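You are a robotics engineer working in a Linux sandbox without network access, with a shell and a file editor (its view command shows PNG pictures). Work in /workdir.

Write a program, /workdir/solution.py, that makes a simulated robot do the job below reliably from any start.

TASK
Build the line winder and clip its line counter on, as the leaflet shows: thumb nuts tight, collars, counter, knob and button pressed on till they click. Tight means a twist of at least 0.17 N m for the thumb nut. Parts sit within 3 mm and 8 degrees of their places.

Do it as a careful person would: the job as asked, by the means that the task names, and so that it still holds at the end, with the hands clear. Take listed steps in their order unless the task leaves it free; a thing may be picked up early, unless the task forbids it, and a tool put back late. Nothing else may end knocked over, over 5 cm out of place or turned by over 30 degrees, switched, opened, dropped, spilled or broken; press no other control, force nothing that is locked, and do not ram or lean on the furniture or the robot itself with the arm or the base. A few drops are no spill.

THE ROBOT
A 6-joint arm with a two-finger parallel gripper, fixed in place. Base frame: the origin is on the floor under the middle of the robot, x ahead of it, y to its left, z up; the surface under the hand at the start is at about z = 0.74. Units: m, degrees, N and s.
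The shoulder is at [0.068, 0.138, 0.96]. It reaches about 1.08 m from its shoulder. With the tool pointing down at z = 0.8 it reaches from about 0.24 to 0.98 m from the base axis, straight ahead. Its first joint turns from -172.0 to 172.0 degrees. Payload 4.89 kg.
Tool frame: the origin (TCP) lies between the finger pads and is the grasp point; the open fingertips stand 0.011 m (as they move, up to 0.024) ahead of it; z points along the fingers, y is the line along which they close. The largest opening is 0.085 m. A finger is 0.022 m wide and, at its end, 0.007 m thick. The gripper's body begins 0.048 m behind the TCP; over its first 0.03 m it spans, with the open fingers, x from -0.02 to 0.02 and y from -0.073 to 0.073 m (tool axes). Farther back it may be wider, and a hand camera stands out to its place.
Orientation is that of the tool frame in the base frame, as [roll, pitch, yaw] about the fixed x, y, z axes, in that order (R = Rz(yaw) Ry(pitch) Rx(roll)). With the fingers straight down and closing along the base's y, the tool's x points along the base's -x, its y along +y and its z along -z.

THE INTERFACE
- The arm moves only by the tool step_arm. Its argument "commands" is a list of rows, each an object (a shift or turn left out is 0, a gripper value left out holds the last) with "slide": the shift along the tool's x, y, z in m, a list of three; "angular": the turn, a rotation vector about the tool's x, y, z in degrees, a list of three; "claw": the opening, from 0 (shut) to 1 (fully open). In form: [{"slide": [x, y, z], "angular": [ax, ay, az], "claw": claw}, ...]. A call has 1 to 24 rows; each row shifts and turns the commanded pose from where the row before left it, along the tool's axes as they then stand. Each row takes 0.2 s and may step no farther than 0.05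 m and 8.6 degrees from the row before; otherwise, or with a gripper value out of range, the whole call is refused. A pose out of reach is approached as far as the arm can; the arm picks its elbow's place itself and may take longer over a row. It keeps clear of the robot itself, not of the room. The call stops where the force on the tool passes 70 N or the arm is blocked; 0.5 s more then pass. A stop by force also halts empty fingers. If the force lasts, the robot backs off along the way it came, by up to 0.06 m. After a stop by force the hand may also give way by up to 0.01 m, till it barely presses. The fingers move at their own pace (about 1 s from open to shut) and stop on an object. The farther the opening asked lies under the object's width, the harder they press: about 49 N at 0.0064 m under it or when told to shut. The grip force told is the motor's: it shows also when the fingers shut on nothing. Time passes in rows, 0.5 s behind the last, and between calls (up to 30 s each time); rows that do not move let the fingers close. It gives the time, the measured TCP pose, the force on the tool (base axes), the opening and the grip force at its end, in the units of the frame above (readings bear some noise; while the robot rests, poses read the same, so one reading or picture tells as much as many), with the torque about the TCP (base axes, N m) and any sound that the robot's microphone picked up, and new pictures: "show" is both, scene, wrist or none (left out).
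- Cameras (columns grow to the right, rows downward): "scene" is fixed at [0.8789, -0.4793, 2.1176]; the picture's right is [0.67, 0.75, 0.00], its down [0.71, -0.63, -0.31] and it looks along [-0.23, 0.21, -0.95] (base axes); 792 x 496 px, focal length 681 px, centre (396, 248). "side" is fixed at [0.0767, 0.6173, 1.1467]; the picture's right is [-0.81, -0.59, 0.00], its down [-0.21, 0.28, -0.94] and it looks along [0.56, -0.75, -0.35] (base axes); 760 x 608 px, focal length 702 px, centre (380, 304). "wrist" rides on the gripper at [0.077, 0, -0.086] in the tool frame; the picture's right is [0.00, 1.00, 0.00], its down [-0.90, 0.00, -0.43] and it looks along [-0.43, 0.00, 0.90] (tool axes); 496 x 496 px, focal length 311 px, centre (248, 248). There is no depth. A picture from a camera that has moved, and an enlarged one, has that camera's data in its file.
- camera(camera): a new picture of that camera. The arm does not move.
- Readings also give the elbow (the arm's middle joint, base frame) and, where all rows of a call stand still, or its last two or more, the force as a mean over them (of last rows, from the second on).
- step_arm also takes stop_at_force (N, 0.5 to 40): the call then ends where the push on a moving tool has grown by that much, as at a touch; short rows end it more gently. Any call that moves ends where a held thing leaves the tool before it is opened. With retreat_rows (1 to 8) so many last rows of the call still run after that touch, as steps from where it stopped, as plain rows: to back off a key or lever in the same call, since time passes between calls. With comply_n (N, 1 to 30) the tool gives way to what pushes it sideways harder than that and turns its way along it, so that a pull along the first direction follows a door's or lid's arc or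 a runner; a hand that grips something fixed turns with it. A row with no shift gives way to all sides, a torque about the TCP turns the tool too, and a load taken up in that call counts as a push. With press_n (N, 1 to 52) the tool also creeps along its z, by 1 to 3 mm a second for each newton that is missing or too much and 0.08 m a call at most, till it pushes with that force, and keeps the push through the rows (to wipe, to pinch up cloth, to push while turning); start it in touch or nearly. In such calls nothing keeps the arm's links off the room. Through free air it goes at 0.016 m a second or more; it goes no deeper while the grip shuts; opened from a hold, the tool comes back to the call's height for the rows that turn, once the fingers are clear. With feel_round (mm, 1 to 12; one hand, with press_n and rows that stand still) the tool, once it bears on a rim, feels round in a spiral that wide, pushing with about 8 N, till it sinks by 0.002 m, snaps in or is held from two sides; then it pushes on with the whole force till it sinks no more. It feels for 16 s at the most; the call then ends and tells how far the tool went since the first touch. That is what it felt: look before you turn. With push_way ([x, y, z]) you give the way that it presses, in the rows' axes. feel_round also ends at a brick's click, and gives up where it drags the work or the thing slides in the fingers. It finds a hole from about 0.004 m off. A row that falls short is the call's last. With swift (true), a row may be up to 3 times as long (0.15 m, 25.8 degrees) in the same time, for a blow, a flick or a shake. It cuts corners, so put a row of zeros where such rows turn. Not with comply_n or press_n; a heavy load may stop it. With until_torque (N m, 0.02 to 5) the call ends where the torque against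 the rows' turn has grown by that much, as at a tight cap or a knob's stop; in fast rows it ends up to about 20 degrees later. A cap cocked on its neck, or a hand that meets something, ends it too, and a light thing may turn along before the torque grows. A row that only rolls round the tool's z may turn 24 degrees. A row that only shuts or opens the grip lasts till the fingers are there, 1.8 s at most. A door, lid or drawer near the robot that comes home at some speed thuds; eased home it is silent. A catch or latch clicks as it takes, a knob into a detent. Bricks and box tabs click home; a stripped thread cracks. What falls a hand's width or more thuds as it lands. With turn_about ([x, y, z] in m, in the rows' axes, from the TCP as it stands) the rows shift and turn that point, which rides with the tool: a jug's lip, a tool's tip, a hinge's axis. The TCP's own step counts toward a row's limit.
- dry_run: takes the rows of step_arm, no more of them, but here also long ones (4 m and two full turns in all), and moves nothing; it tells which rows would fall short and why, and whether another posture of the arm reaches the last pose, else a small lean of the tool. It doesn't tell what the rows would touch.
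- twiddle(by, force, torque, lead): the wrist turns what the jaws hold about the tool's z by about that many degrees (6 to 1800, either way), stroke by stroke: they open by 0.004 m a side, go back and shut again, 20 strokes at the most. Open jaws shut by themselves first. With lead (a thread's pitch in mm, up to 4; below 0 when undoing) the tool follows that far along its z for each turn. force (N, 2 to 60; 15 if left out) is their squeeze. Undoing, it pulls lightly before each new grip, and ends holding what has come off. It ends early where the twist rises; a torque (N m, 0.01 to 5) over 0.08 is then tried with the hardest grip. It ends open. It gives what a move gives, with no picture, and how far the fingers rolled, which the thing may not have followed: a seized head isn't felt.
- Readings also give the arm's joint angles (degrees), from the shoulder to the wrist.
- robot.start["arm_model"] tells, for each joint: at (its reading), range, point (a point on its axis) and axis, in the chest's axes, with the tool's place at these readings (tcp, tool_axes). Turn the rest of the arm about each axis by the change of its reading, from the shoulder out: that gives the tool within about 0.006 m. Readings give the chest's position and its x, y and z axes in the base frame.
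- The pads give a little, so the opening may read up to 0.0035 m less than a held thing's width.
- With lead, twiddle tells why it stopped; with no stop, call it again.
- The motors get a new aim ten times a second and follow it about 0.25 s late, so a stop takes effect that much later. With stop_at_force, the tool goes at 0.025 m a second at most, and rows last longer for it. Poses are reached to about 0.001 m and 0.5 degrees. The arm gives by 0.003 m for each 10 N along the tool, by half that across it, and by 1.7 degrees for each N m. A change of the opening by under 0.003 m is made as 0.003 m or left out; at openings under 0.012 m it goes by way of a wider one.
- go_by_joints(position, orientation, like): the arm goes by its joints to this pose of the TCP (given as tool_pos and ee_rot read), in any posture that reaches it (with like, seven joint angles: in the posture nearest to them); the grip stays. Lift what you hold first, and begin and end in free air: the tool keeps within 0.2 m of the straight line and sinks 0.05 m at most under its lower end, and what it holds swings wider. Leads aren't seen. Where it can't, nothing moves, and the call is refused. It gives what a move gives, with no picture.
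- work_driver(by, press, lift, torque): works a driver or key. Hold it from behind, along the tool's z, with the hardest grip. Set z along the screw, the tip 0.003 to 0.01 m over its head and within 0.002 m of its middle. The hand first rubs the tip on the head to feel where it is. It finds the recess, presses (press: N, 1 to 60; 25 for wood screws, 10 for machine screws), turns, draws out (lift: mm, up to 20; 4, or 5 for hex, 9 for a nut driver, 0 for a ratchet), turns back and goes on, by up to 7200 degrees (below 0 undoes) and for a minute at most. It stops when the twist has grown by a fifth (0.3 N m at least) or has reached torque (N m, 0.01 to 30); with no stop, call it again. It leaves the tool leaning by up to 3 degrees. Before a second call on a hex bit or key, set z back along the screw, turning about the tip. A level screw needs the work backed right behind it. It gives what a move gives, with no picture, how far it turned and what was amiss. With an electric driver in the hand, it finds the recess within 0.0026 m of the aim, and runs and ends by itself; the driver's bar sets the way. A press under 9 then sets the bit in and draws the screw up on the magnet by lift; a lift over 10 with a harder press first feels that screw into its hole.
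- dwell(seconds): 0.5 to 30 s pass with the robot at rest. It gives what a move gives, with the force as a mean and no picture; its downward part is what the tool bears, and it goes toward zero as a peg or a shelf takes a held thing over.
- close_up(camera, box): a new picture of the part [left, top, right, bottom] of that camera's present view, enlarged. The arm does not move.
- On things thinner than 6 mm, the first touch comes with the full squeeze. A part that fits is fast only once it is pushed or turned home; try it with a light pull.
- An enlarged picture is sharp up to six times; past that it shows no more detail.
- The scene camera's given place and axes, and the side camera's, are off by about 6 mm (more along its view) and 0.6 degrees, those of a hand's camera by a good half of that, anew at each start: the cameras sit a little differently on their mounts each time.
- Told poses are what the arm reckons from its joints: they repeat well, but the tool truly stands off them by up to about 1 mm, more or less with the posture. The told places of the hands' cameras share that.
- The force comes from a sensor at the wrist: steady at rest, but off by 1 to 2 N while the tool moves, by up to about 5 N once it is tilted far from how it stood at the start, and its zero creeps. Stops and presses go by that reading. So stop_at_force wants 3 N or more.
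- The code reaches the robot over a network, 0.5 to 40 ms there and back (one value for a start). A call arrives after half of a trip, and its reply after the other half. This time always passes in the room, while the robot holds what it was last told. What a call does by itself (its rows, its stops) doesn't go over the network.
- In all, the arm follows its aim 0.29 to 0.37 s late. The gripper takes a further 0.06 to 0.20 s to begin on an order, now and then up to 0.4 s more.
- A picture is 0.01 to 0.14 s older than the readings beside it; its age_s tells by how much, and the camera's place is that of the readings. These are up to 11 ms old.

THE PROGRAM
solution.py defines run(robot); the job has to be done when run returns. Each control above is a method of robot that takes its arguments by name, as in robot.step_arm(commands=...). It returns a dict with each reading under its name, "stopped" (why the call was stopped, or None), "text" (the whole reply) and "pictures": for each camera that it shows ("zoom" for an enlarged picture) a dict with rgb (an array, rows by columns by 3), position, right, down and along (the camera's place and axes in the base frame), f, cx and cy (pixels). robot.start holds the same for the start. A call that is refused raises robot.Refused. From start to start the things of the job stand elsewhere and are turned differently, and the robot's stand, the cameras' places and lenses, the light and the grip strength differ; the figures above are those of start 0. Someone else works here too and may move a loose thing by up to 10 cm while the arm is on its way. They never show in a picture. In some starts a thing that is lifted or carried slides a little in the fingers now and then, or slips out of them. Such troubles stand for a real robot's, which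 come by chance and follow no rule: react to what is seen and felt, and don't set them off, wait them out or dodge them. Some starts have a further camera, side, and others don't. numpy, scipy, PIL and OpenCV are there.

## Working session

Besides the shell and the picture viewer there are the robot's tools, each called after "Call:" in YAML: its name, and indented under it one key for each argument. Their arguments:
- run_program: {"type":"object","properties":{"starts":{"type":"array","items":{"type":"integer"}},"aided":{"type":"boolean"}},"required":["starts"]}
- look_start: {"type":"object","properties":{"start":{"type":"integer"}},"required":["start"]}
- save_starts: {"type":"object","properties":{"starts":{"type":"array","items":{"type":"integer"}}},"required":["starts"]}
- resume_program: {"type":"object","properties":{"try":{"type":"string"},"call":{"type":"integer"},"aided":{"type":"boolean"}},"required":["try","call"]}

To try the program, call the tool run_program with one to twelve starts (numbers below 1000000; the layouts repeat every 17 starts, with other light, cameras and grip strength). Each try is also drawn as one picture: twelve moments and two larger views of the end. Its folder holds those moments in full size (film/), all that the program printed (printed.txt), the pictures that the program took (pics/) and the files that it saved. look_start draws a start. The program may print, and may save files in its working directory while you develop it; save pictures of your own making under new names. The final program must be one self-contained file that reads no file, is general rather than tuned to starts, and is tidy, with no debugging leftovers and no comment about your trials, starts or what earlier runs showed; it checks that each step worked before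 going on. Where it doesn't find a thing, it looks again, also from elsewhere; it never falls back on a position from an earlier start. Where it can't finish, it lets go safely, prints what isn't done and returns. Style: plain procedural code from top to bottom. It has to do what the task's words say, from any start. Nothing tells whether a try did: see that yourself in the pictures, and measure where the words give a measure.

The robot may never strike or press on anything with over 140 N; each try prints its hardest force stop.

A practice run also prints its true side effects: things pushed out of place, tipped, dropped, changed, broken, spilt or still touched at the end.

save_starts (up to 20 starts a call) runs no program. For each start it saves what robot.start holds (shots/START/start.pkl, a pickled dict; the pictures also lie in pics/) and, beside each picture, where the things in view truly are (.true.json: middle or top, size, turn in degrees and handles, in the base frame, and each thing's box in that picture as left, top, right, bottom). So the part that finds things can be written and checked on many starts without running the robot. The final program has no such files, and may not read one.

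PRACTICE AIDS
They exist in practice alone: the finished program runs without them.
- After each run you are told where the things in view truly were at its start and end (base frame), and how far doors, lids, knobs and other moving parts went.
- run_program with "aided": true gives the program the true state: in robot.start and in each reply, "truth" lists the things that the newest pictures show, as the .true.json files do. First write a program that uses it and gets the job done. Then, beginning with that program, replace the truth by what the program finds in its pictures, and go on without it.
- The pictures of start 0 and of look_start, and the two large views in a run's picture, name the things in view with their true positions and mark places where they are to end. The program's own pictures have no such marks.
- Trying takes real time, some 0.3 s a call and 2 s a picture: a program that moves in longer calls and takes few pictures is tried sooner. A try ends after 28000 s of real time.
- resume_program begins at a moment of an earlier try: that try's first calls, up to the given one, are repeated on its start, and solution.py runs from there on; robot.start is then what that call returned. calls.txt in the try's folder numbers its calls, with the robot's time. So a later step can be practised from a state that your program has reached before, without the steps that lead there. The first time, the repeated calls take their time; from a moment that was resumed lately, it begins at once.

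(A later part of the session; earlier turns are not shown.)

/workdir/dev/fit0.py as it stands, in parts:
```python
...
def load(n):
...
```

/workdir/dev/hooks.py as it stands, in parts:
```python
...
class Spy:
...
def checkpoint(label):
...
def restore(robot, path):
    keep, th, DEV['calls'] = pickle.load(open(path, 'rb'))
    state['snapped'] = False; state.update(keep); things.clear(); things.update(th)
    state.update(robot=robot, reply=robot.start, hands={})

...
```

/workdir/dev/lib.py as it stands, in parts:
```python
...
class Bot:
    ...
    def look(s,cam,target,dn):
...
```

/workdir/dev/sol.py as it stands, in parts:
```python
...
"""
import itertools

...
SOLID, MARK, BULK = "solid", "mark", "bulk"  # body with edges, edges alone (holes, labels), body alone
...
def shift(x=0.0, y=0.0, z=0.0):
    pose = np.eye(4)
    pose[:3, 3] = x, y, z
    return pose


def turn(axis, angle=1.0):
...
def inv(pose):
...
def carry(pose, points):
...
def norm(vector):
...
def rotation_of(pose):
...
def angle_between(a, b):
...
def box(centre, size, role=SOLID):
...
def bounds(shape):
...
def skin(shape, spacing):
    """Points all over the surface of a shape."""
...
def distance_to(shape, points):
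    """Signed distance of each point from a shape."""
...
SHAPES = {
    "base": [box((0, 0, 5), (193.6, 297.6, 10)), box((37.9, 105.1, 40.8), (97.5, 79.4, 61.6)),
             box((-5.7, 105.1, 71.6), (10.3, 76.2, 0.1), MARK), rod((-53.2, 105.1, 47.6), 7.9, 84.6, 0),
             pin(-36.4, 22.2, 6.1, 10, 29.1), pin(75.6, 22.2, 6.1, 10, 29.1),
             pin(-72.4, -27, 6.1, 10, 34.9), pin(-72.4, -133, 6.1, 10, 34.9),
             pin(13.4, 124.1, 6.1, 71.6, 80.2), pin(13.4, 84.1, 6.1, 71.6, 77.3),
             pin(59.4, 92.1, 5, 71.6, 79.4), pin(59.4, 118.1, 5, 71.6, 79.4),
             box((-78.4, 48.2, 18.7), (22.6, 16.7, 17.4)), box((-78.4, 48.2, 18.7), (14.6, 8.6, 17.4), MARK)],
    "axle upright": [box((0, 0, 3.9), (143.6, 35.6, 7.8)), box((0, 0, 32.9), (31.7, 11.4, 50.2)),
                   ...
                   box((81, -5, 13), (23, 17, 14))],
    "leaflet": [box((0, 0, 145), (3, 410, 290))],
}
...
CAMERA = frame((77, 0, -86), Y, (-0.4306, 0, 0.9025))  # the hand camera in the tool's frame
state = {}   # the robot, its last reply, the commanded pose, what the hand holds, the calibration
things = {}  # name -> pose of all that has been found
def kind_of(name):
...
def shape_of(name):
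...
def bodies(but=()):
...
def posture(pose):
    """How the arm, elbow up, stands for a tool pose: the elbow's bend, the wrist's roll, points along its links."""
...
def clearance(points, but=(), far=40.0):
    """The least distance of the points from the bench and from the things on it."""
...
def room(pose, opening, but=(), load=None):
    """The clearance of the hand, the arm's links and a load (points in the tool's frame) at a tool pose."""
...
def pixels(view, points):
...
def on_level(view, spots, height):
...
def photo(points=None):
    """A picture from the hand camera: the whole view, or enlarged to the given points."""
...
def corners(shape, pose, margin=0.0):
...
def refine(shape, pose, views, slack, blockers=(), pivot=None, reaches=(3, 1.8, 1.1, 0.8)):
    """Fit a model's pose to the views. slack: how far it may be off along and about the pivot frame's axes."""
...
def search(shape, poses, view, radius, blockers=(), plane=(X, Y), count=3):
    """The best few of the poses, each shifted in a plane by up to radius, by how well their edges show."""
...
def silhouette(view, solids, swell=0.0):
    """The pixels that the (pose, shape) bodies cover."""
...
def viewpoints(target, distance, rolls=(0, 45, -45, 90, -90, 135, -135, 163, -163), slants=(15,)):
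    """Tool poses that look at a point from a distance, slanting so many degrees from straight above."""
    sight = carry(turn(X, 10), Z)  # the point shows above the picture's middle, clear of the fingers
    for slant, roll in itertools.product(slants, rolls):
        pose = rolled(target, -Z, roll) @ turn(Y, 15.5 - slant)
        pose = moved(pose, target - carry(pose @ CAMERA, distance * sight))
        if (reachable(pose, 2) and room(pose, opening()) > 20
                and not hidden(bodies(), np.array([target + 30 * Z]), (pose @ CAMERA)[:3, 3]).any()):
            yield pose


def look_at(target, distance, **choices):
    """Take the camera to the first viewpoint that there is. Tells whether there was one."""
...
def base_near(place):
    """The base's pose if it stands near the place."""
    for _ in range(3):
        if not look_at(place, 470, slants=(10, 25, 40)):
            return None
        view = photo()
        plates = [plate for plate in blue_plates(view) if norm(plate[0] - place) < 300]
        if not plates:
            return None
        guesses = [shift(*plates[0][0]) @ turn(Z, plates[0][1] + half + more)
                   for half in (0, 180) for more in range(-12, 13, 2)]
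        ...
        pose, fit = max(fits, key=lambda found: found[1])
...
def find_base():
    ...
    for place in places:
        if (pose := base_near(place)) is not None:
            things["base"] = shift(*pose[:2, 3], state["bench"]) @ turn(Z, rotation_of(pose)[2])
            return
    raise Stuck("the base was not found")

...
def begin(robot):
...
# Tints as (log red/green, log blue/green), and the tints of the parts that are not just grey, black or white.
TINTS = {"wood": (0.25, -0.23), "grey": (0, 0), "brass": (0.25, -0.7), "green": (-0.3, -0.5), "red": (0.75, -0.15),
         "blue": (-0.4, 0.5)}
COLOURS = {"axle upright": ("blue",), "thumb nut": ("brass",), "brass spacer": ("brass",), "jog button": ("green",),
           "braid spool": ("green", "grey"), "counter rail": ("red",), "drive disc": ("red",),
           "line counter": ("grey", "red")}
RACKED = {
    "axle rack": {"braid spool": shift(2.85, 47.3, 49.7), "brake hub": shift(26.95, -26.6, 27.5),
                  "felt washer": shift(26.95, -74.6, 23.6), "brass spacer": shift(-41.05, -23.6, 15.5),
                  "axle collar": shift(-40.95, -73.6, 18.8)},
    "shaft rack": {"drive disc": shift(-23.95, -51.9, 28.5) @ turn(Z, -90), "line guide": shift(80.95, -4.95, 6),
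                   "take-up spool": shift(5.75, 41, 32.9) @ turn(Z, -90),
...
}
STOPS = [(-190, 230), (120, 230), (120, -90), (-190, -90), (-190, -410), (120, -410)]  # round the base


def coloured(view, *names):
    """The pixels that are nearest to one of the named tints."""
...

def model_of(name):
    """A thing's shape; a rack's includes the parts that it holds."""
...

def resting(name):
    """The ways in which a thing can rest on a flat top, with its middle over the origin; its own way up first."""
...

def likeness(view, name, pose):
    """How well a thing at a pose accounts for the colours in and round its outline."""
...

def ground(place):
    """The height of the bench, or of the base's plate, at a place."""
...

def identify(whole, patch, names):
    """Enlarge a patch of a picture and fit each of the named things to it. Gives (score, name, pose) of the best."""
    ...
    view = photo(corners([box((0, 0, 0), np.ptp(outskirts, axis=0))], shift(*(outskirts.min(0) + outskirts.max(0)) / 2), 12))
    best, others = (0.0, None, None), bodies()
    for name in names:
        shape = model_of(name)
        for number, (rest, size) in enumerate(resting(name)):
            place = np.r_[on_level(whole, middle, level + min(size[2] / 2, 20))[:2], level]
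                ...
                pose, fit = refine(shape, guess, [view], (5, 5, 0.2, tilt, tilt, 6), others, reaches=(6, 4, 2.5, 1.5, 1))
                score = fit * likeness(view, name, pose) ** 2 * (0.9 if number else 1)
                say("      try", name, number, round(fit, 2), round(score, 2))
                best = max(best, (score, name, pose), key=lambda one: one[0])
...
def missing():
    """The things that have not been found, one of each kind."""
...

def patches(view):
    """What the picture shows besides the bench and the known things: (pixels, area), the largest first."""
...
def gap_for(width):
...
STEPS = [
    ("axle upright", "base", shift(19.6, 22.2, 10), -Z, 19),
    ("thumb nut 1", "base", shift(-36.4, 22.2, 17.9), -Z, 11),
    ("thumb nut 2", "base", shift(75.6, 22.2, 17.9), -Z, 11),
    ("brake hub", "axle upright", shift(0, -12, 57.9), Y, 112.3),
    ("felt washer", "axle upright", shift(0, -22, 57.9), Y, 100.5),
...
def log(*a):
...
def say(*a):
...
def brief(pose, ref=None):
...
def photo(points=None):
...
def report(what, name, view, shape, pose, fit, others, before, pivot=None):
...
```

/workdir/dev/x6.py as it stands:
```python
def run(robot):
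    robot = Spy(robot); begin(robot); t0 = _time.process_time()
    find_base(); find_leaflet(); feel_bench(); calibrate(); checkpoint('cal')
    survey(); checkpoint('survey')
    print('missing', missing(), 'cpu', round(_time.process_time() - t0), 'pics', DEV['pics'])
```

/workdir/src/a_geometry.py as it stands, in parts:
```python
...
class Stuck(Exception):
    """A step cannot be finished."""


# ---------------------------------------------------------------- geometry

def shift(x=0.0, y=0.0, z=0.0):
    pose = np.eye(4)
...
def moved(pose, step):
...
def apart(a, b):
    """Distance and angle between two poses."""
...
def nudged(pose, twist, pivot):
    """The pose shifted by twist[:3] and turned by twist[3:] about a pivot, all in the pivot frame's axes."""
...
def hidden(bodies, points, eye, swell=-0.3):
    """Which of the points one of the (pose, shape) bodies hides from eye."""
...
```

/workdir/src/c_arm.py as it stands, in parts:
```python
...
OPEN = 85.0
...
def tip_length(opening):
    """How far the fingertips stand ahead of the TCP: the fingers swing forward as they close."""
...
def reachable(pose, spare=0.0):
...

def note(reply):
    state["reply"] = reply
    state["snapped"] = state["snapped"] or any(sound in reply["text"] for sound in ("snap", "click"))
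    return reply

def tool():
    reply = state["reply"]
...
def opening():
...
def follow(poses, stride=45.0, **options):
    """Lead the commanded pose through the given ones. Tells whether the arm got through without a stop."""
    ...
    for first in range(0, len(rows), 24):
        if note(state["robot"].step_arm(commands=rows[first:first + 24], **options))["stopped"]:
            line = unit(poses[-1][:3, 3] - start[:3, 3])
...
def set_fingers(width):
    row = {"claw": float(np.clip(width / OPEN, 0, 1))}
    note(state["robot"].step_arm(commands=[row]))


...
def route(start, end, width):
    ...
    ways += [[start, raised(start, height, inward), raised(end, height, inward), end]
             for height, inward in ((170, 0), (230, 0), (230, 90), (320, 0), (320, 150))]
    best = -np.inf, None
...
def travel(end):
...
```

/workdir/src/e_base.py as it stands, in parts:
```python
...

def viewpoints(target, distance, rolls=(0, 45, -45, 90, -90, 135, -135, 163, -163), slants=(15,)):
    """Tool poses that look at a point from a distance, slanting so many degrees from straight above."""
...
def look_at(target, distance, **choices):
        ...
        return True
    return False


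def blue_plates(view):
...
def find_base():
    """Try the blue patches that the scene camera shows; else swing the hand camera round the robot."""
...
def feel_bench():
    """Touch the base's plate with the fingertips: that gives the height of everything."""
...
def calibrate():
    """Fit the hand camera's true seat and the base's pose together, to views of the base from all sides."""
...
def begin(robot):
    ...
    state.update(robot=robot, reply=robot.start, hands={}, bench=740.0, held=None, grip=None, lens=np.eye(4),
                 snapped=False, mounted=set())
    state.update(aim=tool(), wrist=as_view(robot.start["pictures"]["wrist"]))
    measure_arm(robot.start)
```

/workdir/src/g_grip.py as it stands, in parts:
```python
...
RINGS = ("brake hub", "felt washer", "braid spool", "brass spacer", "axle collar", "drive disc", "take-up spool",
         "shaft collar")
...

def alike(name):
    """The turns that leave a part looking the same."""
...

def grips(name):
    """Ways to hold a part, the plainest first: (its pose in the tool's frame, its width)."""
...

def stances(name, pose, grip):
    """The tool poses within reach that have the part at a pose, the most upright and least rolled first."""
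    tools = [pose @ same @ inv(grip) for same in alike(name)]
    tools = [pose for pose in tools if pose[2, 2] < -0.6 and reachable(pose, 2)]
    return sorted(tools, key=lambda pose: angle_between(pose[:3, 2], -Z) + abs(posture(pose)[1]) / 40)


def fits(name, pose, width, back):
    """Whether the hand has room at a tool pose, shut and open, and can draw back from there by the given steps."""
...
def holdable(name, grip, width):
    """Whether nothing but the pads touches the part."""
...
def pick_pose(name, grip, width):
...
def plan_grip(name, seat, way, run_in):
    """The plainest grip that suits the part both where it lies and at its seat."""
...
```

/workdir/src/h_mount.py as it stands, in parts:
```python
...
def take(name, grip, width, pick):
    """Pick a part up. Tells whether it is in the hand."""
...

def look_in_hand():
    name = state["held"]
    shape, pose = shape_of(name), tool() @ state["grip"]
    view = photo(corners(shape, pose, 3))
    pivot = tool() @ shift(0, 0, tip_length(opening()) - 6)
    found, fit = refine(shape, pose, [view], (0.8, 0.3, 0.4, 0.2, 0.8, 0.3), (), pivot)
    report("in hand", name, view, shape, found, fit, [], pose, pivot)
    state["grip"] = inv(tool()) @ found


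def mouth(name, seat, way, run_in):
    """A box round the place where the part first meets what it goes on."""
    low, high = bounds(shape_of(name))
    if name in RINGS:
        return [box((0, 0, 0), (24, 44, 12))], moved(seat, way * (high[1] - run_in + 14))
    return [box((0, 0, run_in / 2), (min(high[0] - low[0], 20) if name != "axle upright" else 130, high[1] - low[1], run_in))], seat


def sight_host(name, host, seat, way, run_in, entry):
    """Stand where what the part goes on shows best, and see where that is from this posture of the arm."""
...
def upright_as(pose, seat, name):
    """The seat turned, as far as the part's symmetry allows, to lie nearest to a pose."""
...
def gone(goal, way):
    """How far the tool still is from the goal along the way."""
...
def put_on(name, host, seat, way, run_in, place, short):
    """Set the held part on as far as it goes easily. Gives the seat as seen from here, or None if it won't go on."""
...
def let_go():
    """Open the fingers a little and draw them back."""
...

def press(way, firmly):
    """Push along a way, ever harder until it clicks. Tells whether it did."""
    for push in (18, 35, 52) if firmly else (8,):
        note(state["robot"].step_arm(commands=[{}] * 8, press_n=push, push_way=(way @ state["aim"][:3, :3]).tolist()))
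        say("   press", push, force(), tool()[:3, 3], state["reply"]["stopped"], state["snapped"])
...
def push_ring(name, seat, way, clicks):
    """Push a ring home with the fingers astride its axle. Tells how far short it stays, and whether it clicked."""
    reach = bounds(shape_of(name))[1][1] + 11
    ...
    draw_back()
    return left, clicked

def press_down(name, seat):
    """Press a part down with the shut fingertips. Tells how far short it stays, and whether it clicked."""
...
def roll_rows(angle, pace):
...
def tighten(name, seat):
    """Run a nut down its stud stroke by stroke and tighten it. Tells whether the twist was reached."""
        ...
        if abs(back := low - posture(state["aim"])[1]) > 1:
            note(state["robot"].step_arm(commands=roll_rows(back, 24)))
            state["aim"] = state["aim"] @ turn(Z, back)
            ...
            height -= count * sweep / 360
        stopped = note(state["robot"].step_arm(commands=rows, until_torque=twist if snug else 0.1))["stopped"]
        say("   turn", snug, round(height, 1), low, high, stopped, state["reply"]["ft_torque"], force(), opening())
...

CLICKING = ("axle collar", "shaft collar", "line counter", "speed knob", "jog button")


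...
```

View /workdir/m0.png

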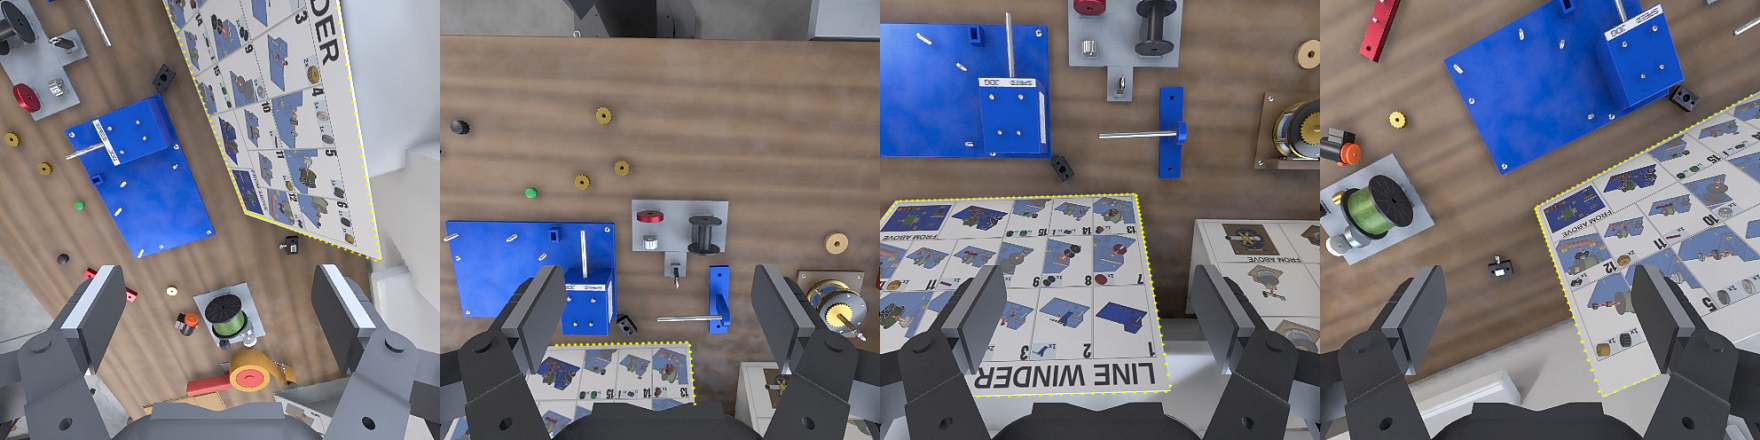

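```bash
cd /workdir; python3 - <<'E'
p='src/f_survey.py'; s=open(p).read()
a=s.index('def coloured'); b=s.index('def model_of')
s=s[:a]+'''def tints_of(view):
    tones = np.log(cv2.GaussianBlur(view["rgb"], (0, 0), 1.1) + 6)
    return tones[..., ::2] - tones[..., 1:2]


def measure_cast(view):
    """The colour cast of the light and the camera, from the bench round the base."""
    rim = silhouette(view, [(things["base"], [box((-30, 0, 0), (280, 380, 1))])])
    tints = tints_of(view)[rim & ~silhouette(view, bodies() + view["hand"], 12)]
    warmth = tints[:, 0] - tints[:, 1]
    state["cast"] = np.median(tints[warmth > np.percentile(warmth, 20)], axis=0) - TINTS["wood"]


def coloured(view, *names):
    """The pixels that are nearest to one of the named tints."""
    if "colours" not in view:
        tints = tints_of(view) - state["cast"]
        view["colours"] = np.argmin([np.linalg.norm(tints - tint, axis=2) for tint in TINTS.values()], axis=0)
    return np.isin(view["colours"], [list(TINTS).index(name) for name in names])


def own_colour(view, name):
    return coloured(view, *COLOURS.get(kind_of(name), ("grey",)))


def bare(view):
    """The pixels that show the bare bench or the base's blue."""
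    return coloured(view, "wood") | coloured(view, "blue") & silhouette(view, [(things["base"], SHAPES["base"])], 2)


def explained(view, but=()):
    """The pixels of the hand and of the known things; the base's plate is left open, as a part may fall on it."""
    base = things["base"]
    plate = silhouette(view, [(base, [box((0, 0, 10), (184, 288, 0.1))])]) & ~silhouette(view, [(base, SHAPES["base"][1:])], 3)
    return (silhouette(view, [(base, SHAPES["base"])], 2) & ~plate | silhouette(view, bodies(("base",) + but), 1.5)
            | silhouette(view, view["hand"], 3))


def fit_leaflet(pose, views):
    return refine(SHAPES["leaflet"], pose, views, (15, 15, 0.1, 0.1, 0.1, 3), bodies(("leaflet",)), reaches=(16, 11, 8, 5))


def find_leaflet():
    """The leaflet stands behind the base, in the hand's way: fit it to the outline of what is not bench there."""
    found = []
    for y in (-20, 140, -180):
        if look_at(carry(things["base"], (130, y, 0)), 480, rolls=(163, -163, 135, -135, 90, -90), slants=(25, 40)):
            view = photo()
            strange = np.dstack([~(coloured(view, "wood") | silhouette(view, bodies(), 8))] * 3)
            plain = dict(view, tones=cv2.GaussianBlur(strange.astype(np.float32), (0, 0), 1), grain=0.01)
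            guesses = [things["base"] @ shift(170, aside, 0) @ turn(Z, yaw) @ turn(Y, 28.6)
                       for aside in (-150, 0, 150) for yaw in range(-24, 25, 2)]
            found += [fit_leaflet(guess, [plain]) for guess in search(SHAPES["leaflet"], guesses, plain, 100, count=4)]
            pose, fit = max(found, key=lambda one: one[1])
            report("leaflet", "", view, SHAPES["leaflet"], pose, fit, [], things["base"], things["base"])
            if fit > 0.3:
                things["leaflet"] = pose
                return


'''+s[b:]
s=s.replace('def model_of','@functools.cache\ndef model_of').replace('def resting','@functools.cache\ndef resting')
a=s.index('def likeness'); b=s.index('def ground')
s=s[:a]+'''def likeness(view, name, pose, seen):
    """How well a thing at a pose accounts for the colours in and round its outline, among the seen pixels."""
    solid, own, covered = [(pose, model_of(name))], own_colour(view, name), ~bare(view)
    inside, around = silhouette(view, solid) & seen, silhouette(view, solid, 7) & seen
    if (inside & own).sum() < 0.25 * max(inside.sum(), 1):
        return 0.0
    return (inside & covered).sum() / (inside | around & covered & own).sum()


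'''+s[b:]
s=s.replace('def identify(whole, patch, names):','def identify(whole, patch, names, any_way_up):')
s=s.replace('best, others = (0.0, None, None), bodies()','best, others, seen = (0.0, None, None), bodies(), ~explained(view)')
s=s.replace('enumerate(resting(name)):','enumerate(resting(name)[:None if any_way_up else 3 if name == "line counter" else 1]):')
s=s.replace('likeness(view, name, pose) ** 2','likeness(view, name, pose, seen) ** 2')
s=s.replace('say("      try", name, number, round(fit, 2), round(score, 2))','say("      try", name, number, round(fit, 2), round(score, 2))')
a=s.index('def patches')
s=s[:a]+'''def patches(view, further):
    """What the picture shows besides the bench and the known things: (pixels, area), the largest first."""
    strange = cv2.morphologyEx((~bare(view) & ~explained(view)).astype(np.uint8), cv2.MORPH_OPEN, np.ones((4, 4)))
    count, labels, _, middles = cv2.connectedComponentsWithStats(strange)
    fringe = cv2.dilate(silhouette(view, view["hand"], 3).astype(np.uint8), np.ones((5, 5))) > 0
    fringe[[0, -1]] = fringe[:, [0, -1]] = True
    found = []
    for label in range(1, count):
        patch, place = labels == label, on_level(view, middles[label], state["bench"])
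        sight = place - view["pose"][:3, 3]
        beyond = distance_to([box(STOPS.mean(0), np.ptp(STOPS, axis=0))], carry(inv(things["base"]), [place]))[0]
        if not (patch & fringe).any() and angle_between(sight, -Z) < 50 and beyond < 220 + further:
            depth = sight @ view["pose"][:3, 2]
            found.append((patch, patch.sum() * (depth / view["f"]) ** 2 * depth / norm(sight)))
    return sorted(found, key=lambda one: -one[1])


def review(any_way_up, further=0):
    """Take a picture from where the hand is; forget loose parts that are gone, and note those that are found."""
    view = photo()
    for name in [step[0] for step in STEPS if step[0] in things and step[0] not in state["mounted"]]:
        own = silhouette(view, [(things[name], shape_of(name))])
        if own.sum() > 30 and (own & bare(view)).sum() > 0.6 * own.sum():
            say("gone", name)
            del things[name]
    tried, left = np.zeros(view["rgb"].shape[:2], bool), patches(view, further)
    while left:
        patch, area = left.pop(0)
        names = []
        for name in missing():
            sides = np.sort(np.ptp(bounds(model_of(name)), axis=0))
            if (patch & own_colour(view, name)).sum() > 0.25 * patch.sum() and 0.25 * sides[0] < area / sides[1] < 2.2 * sides[2]:
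                names.append(name)
        if names and (patch & tried).sum() < 0.8 * patch.sum():
            score, name, pose = identify(view, patch, names, any_way_up)
            if score > 0.33:
                things[name] = pose
                things.update({part: pose @ place for part, place in RACKED.get(name, {}).items()})
                left = patches(view, further)
            else:
                tried |= patch
    return view


def survey():
    """Look all round the base, and note the parts and whatever else stands there."""
    views = []
    for stop in STOPS:
        if look_at(carry(things["base"], stop), 480, slants=(5, 20, 35)):
            views.append(review(False))
    if "leaflet" in things:
        things["leaflet"], fit = fit_leaflet(things["leaflet"], views)
        say("leaflet", fit, brief(things["leaflet"], things["base"]))
    return views


'''
s=s.replace('STOPS = [(-190, 230), (120, 230), (120, -90), (-190, -90), (-190, -410), (120, -410)]  # round the base','STOPS = np.array([(-190, 230, 0), (120, 230, 0), (120, -90, 0), (-190, -90, 0), (-190, -410, 0), (120, -410, 0)])')
s=s.replace('"wood": (0.25, -0.23), "grey": (0, 0)','"wood": (0.25, -0.23), "grey": (-0.02, 0.02)')
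open(p,'w').write(s)
p='src/b_parts.py'; s=open(p).read()
s=s.replace('[box((0, 0, 145), (3, 410, 290))]','[box((0, 0, 152.5), (1, 420, 305))]')
s=s.replace('box((-78.4, 48.2, 18.7), (14.6, 8.6, 17.4), MARK)],','box((-78.4, 48.2, 18.7), (14.6, 8.6, 17.4), MARK)],')
open(p,'w').write(s)
p='src/a_geometry.py'; s=open(p).read()
s=s.replace('import itertools','import functools\nimport itertools')
open(p,'w').write(s)
p='src/e_base.py'; s=open(p).read()
s=s.replace('''    for slant, roll in itertools.product(slants, rolls):''','''    for nearer, slant, roll in itertools.product((1, 0.85, 0.7), slants, rolls):''').replace('CAMERA, distance * sight','CAMERA, nearer * distance * sight')
s=s.replace('''    """The base's pose if it stands near the place."""''','''    """The base's pose and a picture of it, if it stands near the place."""''').replace('''            return pose
        place''','''            return pose, view
        place''').replace('''        if (pose := base_near(place)) is not None:
            things["base"] = shift(*pose[:2, 3], state["bench"]) @ turn(Z, rotation_of(pose)[2])
            return
''','''        if found := base_near(place):
            things["base"] = shift(*found[0][:2, 3], state["bench"]) @ turn(Z, rotation_of(found[0])[2])
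            measure_cast(found[1])
            return
''')
open(p,'w').write(s)
E
dev/build.sh dev/x6.py
cat > dev/lay.py <<'E'
import sys; sys.path.insert(0,'/workdir/dev')
from o3 import *
import sol, json
class R: pass
def layout(k):
    R.start=pickle.load(open(f'/workdir/shots/{k}/start.pkl','rb')); begin(R)
    T={}
    for f in glob.glob(f'/workdir/shots/{k}/pics/*.true.json'):
        j=json.load(open(f)); j=j if isinstance(j,list) else j['things']
        for t in j: T[(t['name'],tuple(np.round(t['middle'],2)))]=t
    return list(T.values())
if __name__=='__main__':
    print(layout(3)[:2])
E
python3 dev/lay.py; head -c 600 shots/3/pics/000_scene.true.json
```

```text
1487 solution.py
{"time_s": 0.0, "things": [{"name": "axle upright", "centre": [0.363, 0.6, 0.777], "size": [0.074, 0.144, 0.137], "yaw": 138.0, "tilt": 90, "foot_top_z": [0.74, 0.814], "box": [160, 214, 235, 291]}, {"name": "brake hub", "centre": [0.884, 0.112, 0.768], "size": [0.044, 0.044, 0.012], "yaw": 45.0, "tilt": 90, "foot_top_z": [0.742, 0.793], "box": [586, 210, 600, 235]}, {"name": "felt washer", "centre": [0.918, 0.078, 0.764], "size": [0.036, 0.036, 0.008], "yaw": 45.0, "tilt": 90, "foot_top_z": [0.742, 0.785], "box": [613, 213, 624, 232]}, {"name": "braid spool", "centre": [0.815, 0.147, 0.79], "Traceback (most recent call last):
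  File "/workdir/dev/lay.py", line 13, in <module>
    print(layout(3)[:2])
          ~~~~~~^^^
  File "/workdir/dev/lay.py", line 10, in layout
    for t in j: T[(t['name'],tuple(np.round(t['middle'],2)))]=t
                                            ~^^^^^^^^^^
KeyError: 'middle'
```

```bash
cd /workdir; cat > dev/lay.py <<'E'
import sys; sys.path.insert(0,'/workdir/dev')
from o3 import *
import sol, json
sol.say=lambda *a: None
class R: pass
def layout(k, seed=0):
    R.start=pickle.load(open(f'/workdir/shots/{k}/start.pkl','rb')); begin(R)
    T=json.load(open(f'/workdir/shots/{k}/pics/000_scene.true.json'))['things']
    def P(t,dy=0): return shift(*np.array(t['centre'][:2])*1000,740)@turn(Z,t['yaw']+dy)
    g={t['name']:t for t in T}
    ar=P(g['braid spool'])@shift(-2.85,-47.3,0); base=ar@shift(-55.2,389.9,0)
    things['base']=base; things['axle rack']=ar; things['shaft rack']=base@shift(-92,267,0)
    for r in RACKED: things.update({p:things[r]@q for p,q in RACKED[r].items()})
    things['leaflet']=base@shift(150,0,0)@turn(Y,28.6)
    things['axle upright']=P(g['axle upright'],-90)@shift(0,50.3,0)
    things['counter rail']=P(g['counter rail'],90); things['tool block']=P(g['tool block'],90)
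    things['counter shoe']=P(g['counter shoe'],90)@shift(7.4,0,0)
    c=g['clip-on line counter']; rests=resting('line counter')
    things['line counter']=P(c,90)@rests[0 if c['centre'][2]>.764 else 1+(k+seed)%2][0]
    for n,t in enumerate([t for t in T if t['name']=='thumb nut']): things[f'thumb nut {n+1}']=P(t)
    rng=np.random.default_rng(k+100*seed)
    for n in ('thumb nut 1','thumb nut 2','thumb nut 3','thumb nut 4','speed knob','jog button'):
        while n not in things:
            p=base@shift(rng.uniform(-300,140),rng.uniform(-300,300),0)
            if clearance(carry(p,skin(shape_of(n),5))+[0,0,30],far=60)>0 and min(distance_to(s,carry(inv(q),[p[:3,3]+[0,0,5]]))[0] for q,s in bodies())>18: things[n]=p
    return T
if __name__=='__main__':
  for k in range(17):
    layout(k); b=things['base']; out=[]
    for tgt,d,kw in [((130,-20,0),480,dict(rolls=(163, -163, 135, -135, 90, -90), slants=(25, 40)))]+[(s,480,dict(slants=(5,20,35))) for s in STOPS]:
        p=next(viewpoints(carry(b,tgt),d,**kw),None)
        out.append('none' if p is None else f"{norm((p@CAMERA)[:3,3]-carry(b,tgt)):.0f}/{angle_between((p@CAMERA)[:3,3]-carry(b,tgt),Z):.0f}/{posture(p)[1]:.0f}")
    print(k,np.round(b[:2,3]),out)
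E
python3 dev/lay.py
```

```text
0 [572. -79.] ['480/25/144', '480/5/-0', '480/5/0', '480/5/-0', '480/5/-0', '480/5/0', '480/5/85']
1 [602. 348.] ['480/25/101', '480/5/0', '480/5/41', '480/5/85', '480/5/0', '480/5/-0', '480/35/-0']
2 [567. 313.] ['480/25/102', '480/5/-0', '480/5/-0', '480/5/0', '480/5/0', '480/5/0', '480/5/162']
3 [532. 348.] ['480/25/-143', '480/5/-0', '480/5/-0', '480/5/-0', '480/5/0', '480/5/-0', '480/5/132']
4 [602. 419.] ['480/25/-101', '480/5/-0', '480/5/85', '480/5/85', '480/5/0', '480/5/-0', '480/35/0']
5 [567. 383.] ['480/25/101', '480/5/-0', '480/5/41', '480/5/41', '480/5/-0', '480/5/0', '480/20/0']
6 [638. 454.] ['408/25/-98', '480/5/-0', '480/5/132', '480/5/132', '480/5/0', '480/5/0', '480/35/-0']
7 [602. 419.] ['480/25/-101', '480/5/0', '480/5/85', '480/5/85', '480/5/0', '480/5/0', '480/35/0']
8 [638. 313.] ['480/25/-101', '480/5/0', '480/5/41', '480/5/85', '480/5/-0', '480/5/-0', '480/35/0']
9 [602. 278.] ['480/25/102', '480/5/0', '480/5/0', '480/5/41', '480/5/0', '480/5/-0', '480/20/0']
10 [567. 313.] ['480/25/102', '480/5/0', '480/5/-0', '480/5/0', '480/5/0', '480/5/-0', '480/5/162']
11 [722. -79.] ['480/25/-101', '480/5/-0', '480/5/85', '480/5/85', '480/5/0', '480/5/0', '480/20/0']
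12 [602. 277.] ['480/25/102', '480/5/0', '480/5/-0', '480/5/41', '480/5/0', '480/5/0', '480/20/0']
13 [638. 313.] ['480/25/-101', '480/5/0', '480/5/41', '480/5/85', '480/5/-0', '480/5/-0', '480/35/0']
14 [567. 454.] ['480/25/-101', '480/5/-0', '480/5/86', '480/5/85', '480/5/0', '480/5/0', '480/20/0']
15 [ 572. -129.] ['480/25/143', '480/5/0', '480/5/0', '480/5/-0', '480/5/-0', '480/5/0', '480/5/132']
16 [ 572. -229.] ['480/25/143', '480/5/0', '480/5/0', '480/5/0', '480/5/-0', '480/5/0', '480/20/-0']
```

```bash
cd /workdir; python3 - <<'E'
p='src/a_geometry.py'; s=open(p).read()
s=s.replace('''    """A step cannot be finished."""
''','''    """A step cannot be finished."""


class Lost(Exception):
    """The held part has left the fingers."""
''')
open(p,'w').write(s)

p='src/c_arm.py'; s=open(p).read()
a=s.index('def note(reply)'); b=s.index('def tool()')
s=s[:a]+'''def drive(rows, **options):
    """Run rows on the arm, and listen for a click. Tells why the call was stopped, if it was."""
    reply = state["reply"] = state["robot"].step_arm(commands=rows, **options)
    state["clicked"] = state["clicked"] or any(sound in reply["text"] for sound in ("snap", "click"))
    if state["held"] and ("left the tool" in str(reply["stopped"]) or opening() < state["width"] - 4):
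        state["aim"] = tool()
        raise Lost
    return reply["stopped"]


'''+s[b:]
s=s.replace('''if note(state["robot"].step_arm(commands=rows[first:first + 24], **options))["stopped"]:''','''if drive(rows[first:first + 24], **options):''')
s=s.replace('''    row = {"claw": float(np.clip(width / OPEN, 0, 1))}
    note(state["robot"].step_arm(commands=[row]))
''','''    drive([{"claw": float(np.clip(width / OPEN, 0, 1))}])
''')
s=s.replace('((170, 0), (230, 0), (230, 90), (320, 0), (320, 150))','((90, 0), (130, 0), (170, 0), (230, 0), (230, 90), (320, 0), (320, 150))')
open(p,'w').write(s)
p='src/e_base.py'; s=open(p).read()
s=s.replace('snapped=False','clicked=False')
open(p,'w').write(s)

p='src/f_survey.py'; s=open(p).read()
s=s.replace('''        say("leaflet", fit, brief(things["leaflet"], things["base"]))
    return views
''','''        say("leaflet", fit, brief(things["leaflet"], things["base"]))


def find(name):
    """Look for a part: round where it was last, then round the base, then farther out."""
    set_fingers(OPEN)
    looks = [(carry(things["base"], stop), 480, (5, 20, 35), (0, 45, -45, 90, -90, 135, -135), 0) for stop in STOPS]
    if name in state["last seen"]:
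        place = np.r_[state["last seen"][name][:2], state["bench"]]
        looks.sort(key=lambda look: norm(look[0] - place))
        looks[:0] = [(place, 330, (5, 20, 35), rolls, 150) for rolls in ((0, 45, -45, 90), (160, -160, -135, -90))]
    looks += [(carry(things["base"], stop * 1.5), 400, (25, 40), (160, -160, 120, -120, 90, -90, 0), 350) for stop in STOPS]
    for place, distance, slants, rolls, further in looks:
        if look_at(place, distance, slants=slants, rolls=rolls):
            review(True, further)
            if name in things:
                return
    raise Stuck(f"the {name} was not found")


def slot_contrast(side):
    """How much greyer the middle of one long side of the rail is than its ends; None if it can't be seen."""
    rail = things["counter rail"]
    slot = carry(rail, [(side * 10.9, y, 7.2) for y in range(-36, 37, 3)])
    ends = carry(rail, [(side * 10.9, end * y, 7.2) for y in range(50, 63, 3) for end in (-1, 1)])
    facing = [(angle_between((pose @ CAMERA)[:3, 3] - slot.mean(0), side * rail[:3, 0]), pose)
              for pose in viewpoints(slot.mean(0), 260, range(-160, 161, 20), (48, 35), (1,))
              if not hidden(bodies(("counter rail",)), slot, (pose @ CAMERA)[:3, 3]).any()]
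    angle, pose = min(facing, key=lambda one: one[0], default=(90, None))
    if angle > 65:
        return None
    travel(pose)
    view = photo(corners(SHAPES["counter rail"], rail, 4))
    fitted = refine(SHAPES["counter rail"], rail, [view], (1, 1, 0.2, 0.1, 0.1, 1))[0] @ inv(rail)
    redness = [np.median(tints_of(view)[tuple(np.clip(pixels(view, carry(fitted, points)), 0, len(view["rgb"]) - 1).astype(int).T[::-1])][:, 0])
               for points in (ends, slot)]
    report("slot", str(np.round(redness, 2)), view, [box((side * 10.9, 0, 7.2), (0.1, 84, 5))], fitted @ rail, 0, [], rail)
    return redness[0] - redness[1]


def find_slot():
    """The rail's two long sides differ by a grey slot alone; turn its pose so that the slot is on its front."""
    set_fingers(OPEN)
    front, back = (0.2 if contrast is None else contrast for contrast in map(slot_contrast, (-1, 1)))
    if back > front:
        things["counter rail"] = things["counter rail"] @ turn(Z, 180)
''')
s=s.replace('''            say("gone", name)
            del things[name]''','''            forget(name)''')
s=s.replace('''def patches(''','''def forget(name):
    say("forget", name)
    state["last seen"][name] = things.pop(name)[:3, 3]


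def patches(''')
open(p,'w').write(s)
p='src/e_base.py'; s=open(p).read()
s=s.replace('slants=(15,)):','slants=(15,), shares=(1, 0.85, 0.7)):').replace('for nearer, slant, roll in itertools.product((1, 0.85, 0.7), slants, rolls)','for share, slant, roll in itertools.product(shares, slants, rolls)').replace('nearer * distance','share * distance')
s=s.replace('state.update(aim=tool(), wrist','state["last seen"] = {}\n    state.update(aim=tool(), wrist')
open(p,'w').write(s)

p='src/g_grip.py'; s=open(p).read()
s=s.rstrip('\n')+'''


def free_places():
    """Places on the bench in front of the base, those with the most room first."""
    places = [carry(things["base"], (x, y, 0)) for x in (-200, -260) for y in range(-360, 241, 50)]
    others = bodies((state["held"],))

    def merit(place):
        nearest = min(distance_to(shape, carry(inv(pose), [place + 5 * Z]))[0] for pose, shape in others)
        return min(nearest, 120) - abs(norm((place - state["arm"]["root"])[:2]) - 520) / 8

    return sorted(places, key=merit, reverse=True)


def tilt_of(name, pose):
    """How far a part is from its own way up."""
    return min(angle_between((pose @ same)[:3, 2], Z) for same in alike(name))


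def plan_rest(name, holds, place):
    """The most upright way to set a part down at a place, for one of the holds: (that hold, the tool's pose there)."""
    for rest, _ in sorted(resting(name), key=lambda one: tilt_of(name, one[0])):
        for hold in holds:
            grip, width = hold[:2]
            poses = [pose for yaw in range(0, 360, 30) for pose in stances(name, shift(*place) @ turn(Z, yaw) @ rest, grip)]
            for pose in sorted(poses, key=strain)[:3]:
                if fits(name, pose, width, (-40 * pose[:3, 2], 30 * Z)):
                    return hold, pose
    return None


'''
s=s.replace('''    return sorted(tools, key=lambda pose: angle_between(pose[:3, 2], -Z) + abs(posture(pose)[1]) / 40)
''','''    return sorted(tools, key=strain)
''').replace('''def stances(''','''def strain(pose):
    return angle_between(pose[:3, 2], -Z) + abs(posture(pose)[1]) / 40


def stances(''').replace('def alike','@functools.cache\ndef alike').replace('def grips','@functools.cache\ndef grips')
s=s.replace('''    tools = [pose @ same @ inv(grip) for same in alike(name)]
    tools = [pose for pose in tools if pose[2, 2] < -0.6 and reachable(pose, 2)]
    return sorted(tools, key=strain)''','''    tools = pose @ np.array(alike(name)) @ inv(grip)
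    return sorted((pose for pose in tools[tools[:, 2, 2] < -0.6] if reachable(pose, 2)), key=strain)''')
open(p,'w').write(s)

p='src/h_mount.py'; s=open(p).read()
s=s.replace('state["snapped"]','state["clicked"]')
s=s.replace('''note(state["robot"].step_arm(commands=[{}] * 8, press_n=push, push_way=(way @ state["aim"][:3, :3]).tolist()))''','''drive([{}] * 8, press_n=push, push_way=(way @ state["aim"][:3, :3]).tolist())''')
s=s.replace('''note(state["robot"].step_arm(commands=roll_rows(back, 24)))''','drive(roll_rows(back, 24))')
s=s.replace('''note(state["robot"].step_arm(commands=rows, until_torque=twist if snug else 0.1))["stopped"]''','drive(rows, until_torque=twist if snug else 0.1)')
s=s.replace('''(0,)):
        return False
    pick =''','''(0,)):
        forget(name)
        return False
    pick =''')
a=s.index('def look_in_hand'); b=s.index('def mouth')
s=s[:a]+'''def look_in_hand():
    """See how the part sits between the fingers; if it has slid, look for it along the pads."""
    name = state["held"]
    shape, pose = shape_of(name), tool() @ state["grip"]
    view = photo(corners(shape, pose, 6))
    pivot = tool() @ shift(0, 0, tip_length(opening()) - 6)
    found, fit = refine(shape, pose, [view], (0.8, 0.3, 0.4, 0.2, 0.8, 0.3), (), pivot)
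    report("in hand", name, view, shape, found, fit, [], pose, pivot)
    if fit < 0.6:
        guesses = [nudged(pose, (0, 0, 0, 0, angle, 0), pivot) for angle in range(-30, 31, 3)]
        for guess in search(shape, guesses, view, 10, plane=(tool()[:3, 0], tool()[:3, 2]), count=4):
            other, better = refine(shape, guess, [view], (3, 0.3, 3, 0.2, 4, 0.3), (), pivot)
            if better > fit + 0.08:
                found, fit = other, better
        report("slid", name, view, shape, found, fit, [], pose, pivot)
    state["grip"] = inv(tool()) @ found


'''+s[b:]
a=s.index('CLICKING = ')
s=s[:a]+'''def set_down():
    """Set the held part down on a free place of the bench."""
    name = state["held"]
    for place in free_places()[:4]:
        if plan := plan_rest(name, [(state["grip"], state["width"])], place):
            travel(moved(plan[1], 30 * Z))
            follow([moved(plan[1], -4 * Z)], stride=5, stop_at_force=5)
            if gone(plan[1], -Z) < 4:
                let_go()
                things[name] = moved(things[name], Z * (state["bench"] - carry(things[name], skin(shape_of(name), 3))[:, 2].min()))
                return
            follow([moved(plan[1], 30 * Z)])
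    raise Stuck(f"no place to set the {name} down")


def move_aside(name):
    """Take a part that can't go straight to its seat to a free place, and turn it upright as far as one grip can."""
    holds = [(grip, width, pick) for grip, width in grips(name)
             if (pick := pick_pose(name, grip, width)) is not None and holdable(name, grip, width)]
    plan = plan_rest(name, holds, free_places()[0])
    if not plan:
        raise Stuck(f"the {name} can't be gripped where it lies")
    if take(name, *plan[0]):
        set_down()


def seated(name, seat):
    """Look at a part at its seat, from where the hand is. Tells whether it is there."""
    set_fingers(OPEN)
    shape, pose, others = shape_of(name), upright_as(things[name], seat, name), bodies((name,))
    view = photo(corners(shape, pose, 5))
    found, fit = refine(shape, pose, [view], (1.5, 1.5, 1, 0.5, 0.5, 1), others)
    report("seated", name, view, shape, found, fit, others, pose)
    return fit > 0.4 and apart(found, pose)[0] < 2.8 and apart(found, pose)[1] < 6


def fasten(name, seat, way):
    """Bring a part that has been set on to its end: push it home, click it in or tighten it. Tells whether it is."""
    left = (seat - things[name])[:3, 3] @ way
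    if kind_of(name) == "thumb nut":
        return tighten(name, seat)
    for _ in range(3):
        if left < 1.5 and (state["clicked"] or name not in CLICKING):
            return True
        left = push_ring(name, seat, way) if name in RINGS else press_down(name, seat)
        things[name] = moved(upright_as(things[name], seat, name), -way * left)
        say("pushed", name, left, state["clicked"])
    return False


def mount(name, host, seat, way, run_in):
    """Do one step of the leaflet."""
    seat, way = things[host] @ seat, things[host][:3, :3] @ way
    for _ in range(8):
        try:
            if name not in things:
                find(name)
            if name == "counter rail":
                find_slot()
            plan = plan_grip(name, seat, way, run_in)
            if plan is None:
                move_aside(name)
            elif take(name, *plan[:3]):
                state["clicked"] = False
                seen = put_on(name, host, seat, way, run_in, *plan[3:])
                if seen is None:
                    set_down()
                    continue
                let_go()
                fast = fasten(name, seen, way)
                if not seated(name, seen):
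                    forget(name)
                elif fast:
                    things[name] = upright_as(things[name], seen, name)
                    state["mounted"].add(name)
                    return
                else:
                    raise Stuck(f"the {name} would not go home")
        except Lost:
            say("LOST", name, state["reply"]["text"][:200])
            things[name], state["held"] = tool() @ state["grip"], None
            forget(name)
    raise Stuck(f"the {name} would not go on")


'''
s=s.replace('FLAT = ','CLICKING = ("axle collar", "shaft collar", "line counter", "speed knob", "jog button")\nFLAT = ')
s=s.replace('''def press(way, firmly):
    """Push along a way, ever harder until it clicks. Tells whether it did."""
    for push in (18, 35, 52) if firmly else (8,):
''','''def press(name, way):
    """Push along a way: gently, or ever harder until it clicks if the part is one that does."""
    for push in (18, 35, 52) if name in CLICKING else (12,):
        if state["clicked"]:
            return
''').replace('''        if state["clicked"]:
            return True
    return False


def push_ring(name, seat, way, clicks):
    """Push a ring home with the fingers astride its axle. Tells how far short it stays, and whether it clicked."""''','''

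def push_ring(name, seat, way):
    """Push a ring home with the fingers astride its axle. Tells how far short it stays."""''')
s=s.replace('''    clicked = state["clicked"] or clicks and press(way, True)
''','''    if name in CLICKING or gone(goal, way) > 1.5:
        press(name, way)
''').replace('''    clicked = state["clicked"] or press(-Z, True)
''','''    press(name, -Z)
''').replace('return left, clicked','return left').replace('Tells how far short it stays, and whether it clicked.','Tells how far short it stays.')
open(p,'w').write(s)
E
cat > dev/x7.py <<'E'
def dev_run(robot):
    robot = Spy(robot); t0 = _time.process_time()
    try:
        if CK: restore(robot, '/workdir/runs/' + CK)
        else:
            begin(robot); find_base(); find_leaflet(); feel_bench(); calibrate(); checkpoint('cal'); survey()
            say('missing', missing(), 'cpu', round(_time.process_time() - t0))
        for step in STEPS[:LAST]:
            if step[0] in state['mounted']: continue
            checkpoint(step[0]); mount(*step); say('DONE', step[0], state['reply']['time'], 'cpu', round(_time.process_time() - t0))
        checkpoint('end')
        look_at(carry(things['base'], (0, 0, 30)), 330, rolls=(160, -160, 135, -135), slants=(35,)); photo()
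    except Stuck as e: say('STUCK', e); print('STUCK', e)
    print('mounted', len(state['mounted']))
run = dev_run
CK, LAST = None, 20
E
cat > dev/res.sh <<'E'
#!/bin/bash
# res.sh run call last   |  res.sh none
cd /workdir
if [ "$1" = none ]; then f=None; else f="'$(cd runs; ls $1/ck_$(printf %04d $2)_* | tail -1)'"; fi
sed -i "s|^CK, LAST.*|CK, LAST = $f, ${3:-20}|" dev/x7.py; dev/build.sh dev/x7.py; grep ^CK dev/x7.py
E
sed -i "s/state\['snapped'\] = False; //" dev/hooks.py; dev/res.sh none
cat > dev/o10.py <<'E'
from lay import *
import time
for k in map(int,sys.argv[2:]):
    layout(k,int(sys.argv[1])); out=[]; t0=time.time()
    for name,host,seat,way,run_in in STEPS:
        seat, way = things[host] @ seat, things[host][:3, :3] @ way
        t=time.time(); plan=plan_grip(name,seat,way,run_in)
        if plan is None:
            holds=[(g,w,p) for g,w in grips(name) if (p:=pick_pose(name,g,w)) is not None and holdable(name,g,w)]
            r=plan_rest(name,holds,free_places()[0])
            out.append(f"{name}: ASIDE {len(holds)} "+('FAIL' if not r else f"tilt{tilt_of(name,r[1]@r[0][0]):.0f}")+f" at{np.round(carry(inv(things['base']),things[name][:3,3]))[:2]}")
            if r: things[name]=r[1]@r[0][0]; out.append(str(plan_grip(name,seat,way,run_in) is not None))
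        else:
            g,w,pick,place,short=plan
            a,b=angle_between(pick[:3,2],-Z),angle_between(place[:3,2],-Z)
            if max(a,b)>1 or short: out.append(f"{name} {a:.0f}/{b:.0f} s{short}")
        if time.time()-t>3: out.append(f'({name} {time.time()-t:.0f}s)')
        things[name]=seat
    print(k,f'{time.time()-t0:.0f}s','; '.join(out),flush=True)
E
cd dev; (python3 o10.py 0 0 1 2 3 4 5 6 7 8 > /tmp/a.txt 2>&1 &) ; python3 o10.py 0 9 10 11 12 13 14 15 16 > /tmp/b.txt 2>&1; sleep 20; cat /tmp/a.txt /tmp/b.txt
```

```text
1659 solution.py
CK, LAST = None, 20
0 2s felt washer 0/0 s9; brass spacer 0/0 s12; drive disc 0/0 s6; shaft collar 0/0 s6; line counter 39/45 s0
1 7s felt washer 15/0 s9; brass spacer 0/0 s12; drive disc 0/0 s6; shaft collar 0/0 s6; line counter: ASIDE 89 tilt84 at[-145. -160.]; True; (line counter 5s)
2 2s felt washer 0/0 s9; brass spacer 0/0 s12; drive disc 0/0 s6; shaft collar 0/0 s6; line counter 39/45 s0
3 3s felt washer 0/0 s9; brass spacer 0/0 s12; drive disc 0/0 s6; shaft collar 0/0 s6; counter shoe: ASIDE 0 FAIL at[ 251. -232.]; line counter 39/45 s0
4 8s felt washer 15/0 s9; brass spacer 0/0 s12; drive disc 0/0 s6; shaft collar 0/0 s6; line counter: ASIDE 138 tilt84 at[-126. -402.]; True; (line counter 6s)
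5 7s felt washer 0/0 s9; brass spacer 0/0 s12; drive disc 0/0 s6; shaft collar 0/0 s6; line counter: ASIDE 104 tilt84 at[ -72. -424.]; True; (line counter 5s)
6 3s axle upright 15/15 s0; brake hub 15/0 s0; felt washer 21/15 s9; brass spacer 0/0 s12; axle collar 15/0 s0; drive disc 0/0 s6; shaft collar 0/0 s6; counter shoe: ASIDE 0 FAIL at[ 216. -299.]; line counter 39/45 s0
7 3s felt washer 15/0 s9; brass spacer 0/0 s12; drive disc 0/0 s6; shaft collar 0/0 s6; line counter: ASIDE 32 tilt84 at[ 140. -329.]; True
8 2s brake hub 15/0 s0; felt washer 15/0 s9; brass spacer 0/0 s12; drive disc 0/0 s6; shaft collar 0/0 s6; line counter 39/45 s0
9 3s felt washer 15/0 s9; brass spacer 0/0 s12; drive disc 0/0 s6; shaft collar 0/0 s6; line counter 39/45 s0; tool block 15/15 s0
10 6s felt washer 0/0 s9; brass spacer 0/0 s12; drive disc 0/0 s6; shaft collar 0/0 s6; counter rail: ASIDE 0 FAIL at[   0. -176.]; line counter: ASIDE 18 tilt84 at[ 192. -355.]; True
11 4s felt washer 15/0 s9; brass spacer 0/0 s12; drive disc 0/0 s6; shaft collar 0/0 s6; counter rail: ASIDE 0 FAIL at[-277. -190.]; counter shoe: ASIDE 0 FAIL at[ 272. -358.]; line counter 39/45 s0
12 2s felt washer 15/0 s9; brass spacer 0/0 s12; drive disc 0/0 s6; shaft collar 0/0 s6; line counter 39/45 s0
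13 3s brake hub 15/0 s0; felt washer 15/0 s9; brass spacer 0/0 s12; drive disc 0/0 s6; shaft collar 0/0 s6
14 2s felt washer 0/0 s9; brass spacer 0/0 s12; drive disc 0/0 s6; shaft collar 0/0 s6; line counter 39/45 s0
15 5s felt washer 0/0 s9; brass spacer 0/0 s12; drive disc 0/0 s6; shaft collar 0/0 s6; line counter: ASIDE 95 tilt0 at[-325. -286.]; True; (line counter 3s); speed knob 15/15 s0
16 5s felt washer 0/0 s9; brass spacer 0/0 s12; drive disc 0/0 s6; shaft collar 0/0 s6; thumb nut 4 15/15 s0; line counter: ASIDE 0 FAIL at[ 139. -476.]; tool block 15/15 s0
```

```bash
cd /workdir/dev; cat > o11.py <<'E'
from lay import *
for k,name in ((3,'counter shoe'),(6,'counter shoe'),(11,'counter shoe'),(10,'counter rail'),(11,'counter rail'),(16,'line counter')):
    layout(k); p=things[name]; r=(p[:3,3]-state['arm']['root'])[:2]
    near=sorted((distance_to(shape_of(n),carry(inv(q)@p,skin(shape_of(name),4))).min().round(0),n) for n,q in things.items() if n!=name)[:3]
    print(k,name,'r',round(norm(r)),'x axis vs radial',round(angle_between(p[:3,0],np.r_[r,0])),'y',round(angle_between(p[:3,1],np.r_[r,0])),[(float(a),b) for a,b in near])
    n=0;best=[]
    for g,w in grips(name):
        for s in stances(name,p,g):
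            n+=1; best.append((round(min(room(s,gap_for(w),(name,)),room(s,w,(name,))),1),all(reachable(moved(s,b)) for b in (-60*s[:3,2],30*Z)),round(angle_between(s[:3,2],-Z)),holdable(name,g,w)))
    print('   ',n,[tuple(map(float,b)) for b in sorted(best)[-3:]])
print(state['arm'])
E
python3 o11.py
```

```text
3 counter shoe r 890 x axis vs radial 8 y 98 [(61.0, 'leaflet'), (120.0, 'axle rack'), (147.0, 'base')]
    42 [(-0.5, 1.0, 45.0, 1.0), (-0.4, 1.0, 30.0, 1.0), (-0.4, 1.0, 30.0, 1.0)]
6 counter shoe r 1021 x axis vs radial 141 y 129 [(67.0, 'axle rack'), (91.0, 'leaflet'), (95.0, 'braid spool')]
    12 [(-1.6, 1.0, 45.0, 1.0), (-0.5, 1.0, 45.0, 1.0), (-0.5, 1.0, 45.0, 1.0)]
11 counter shoe r 1032 x axis vs radial 27 y 117 [(121.0, 'axle rack'), (146.0, 'braid spool'), (150.0, 'brake hub')]
    12 [(-21.5, 1.0, 45.0, 1.0), (-20.1, 1.0, 45.0, 1.0), (-20.1, 1.0, 45.0, 1.0)]
10 counter rail r 659 x axis vs radial 51 y 39 [(4.0, 'base'), (12.0, 'speed knob'), (24.0, 'thumb nut 4')]
    126 [(-0.4, 1.0, 15.0, 1.0), (-0.4, 1.0, 15.0, 1.0), (-0.4, 1.0, 15.0, 1.0)]
11 counter rail r 470 x axis vs radial 110 y 160 [(8.0, 'speed knob'), (123.0, 'base'), (151.0, 'line counter')]
    126 [(0.7, 1.0, 0.0, 1.0), (0.7, 1.0, 0.0, 1.0), (0.7, 1.0, 0.0, 1.0)]
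16 line counter r 960 x axis vs radial 5 y 89 [(9.0, 'axle rack'), (32.0, 'felt washer'), (43.0, 'brake hub')]
    0 []
{'root': array([ 60. ,  -0.1, 960. ]), 'side': np.float64(133.9028), 'upper': 424.9581293595081, 'fore': 392.04282877203383, 'wrist': 100.02917697973037, 'hand': np.float64(241.99999999999994)}
```

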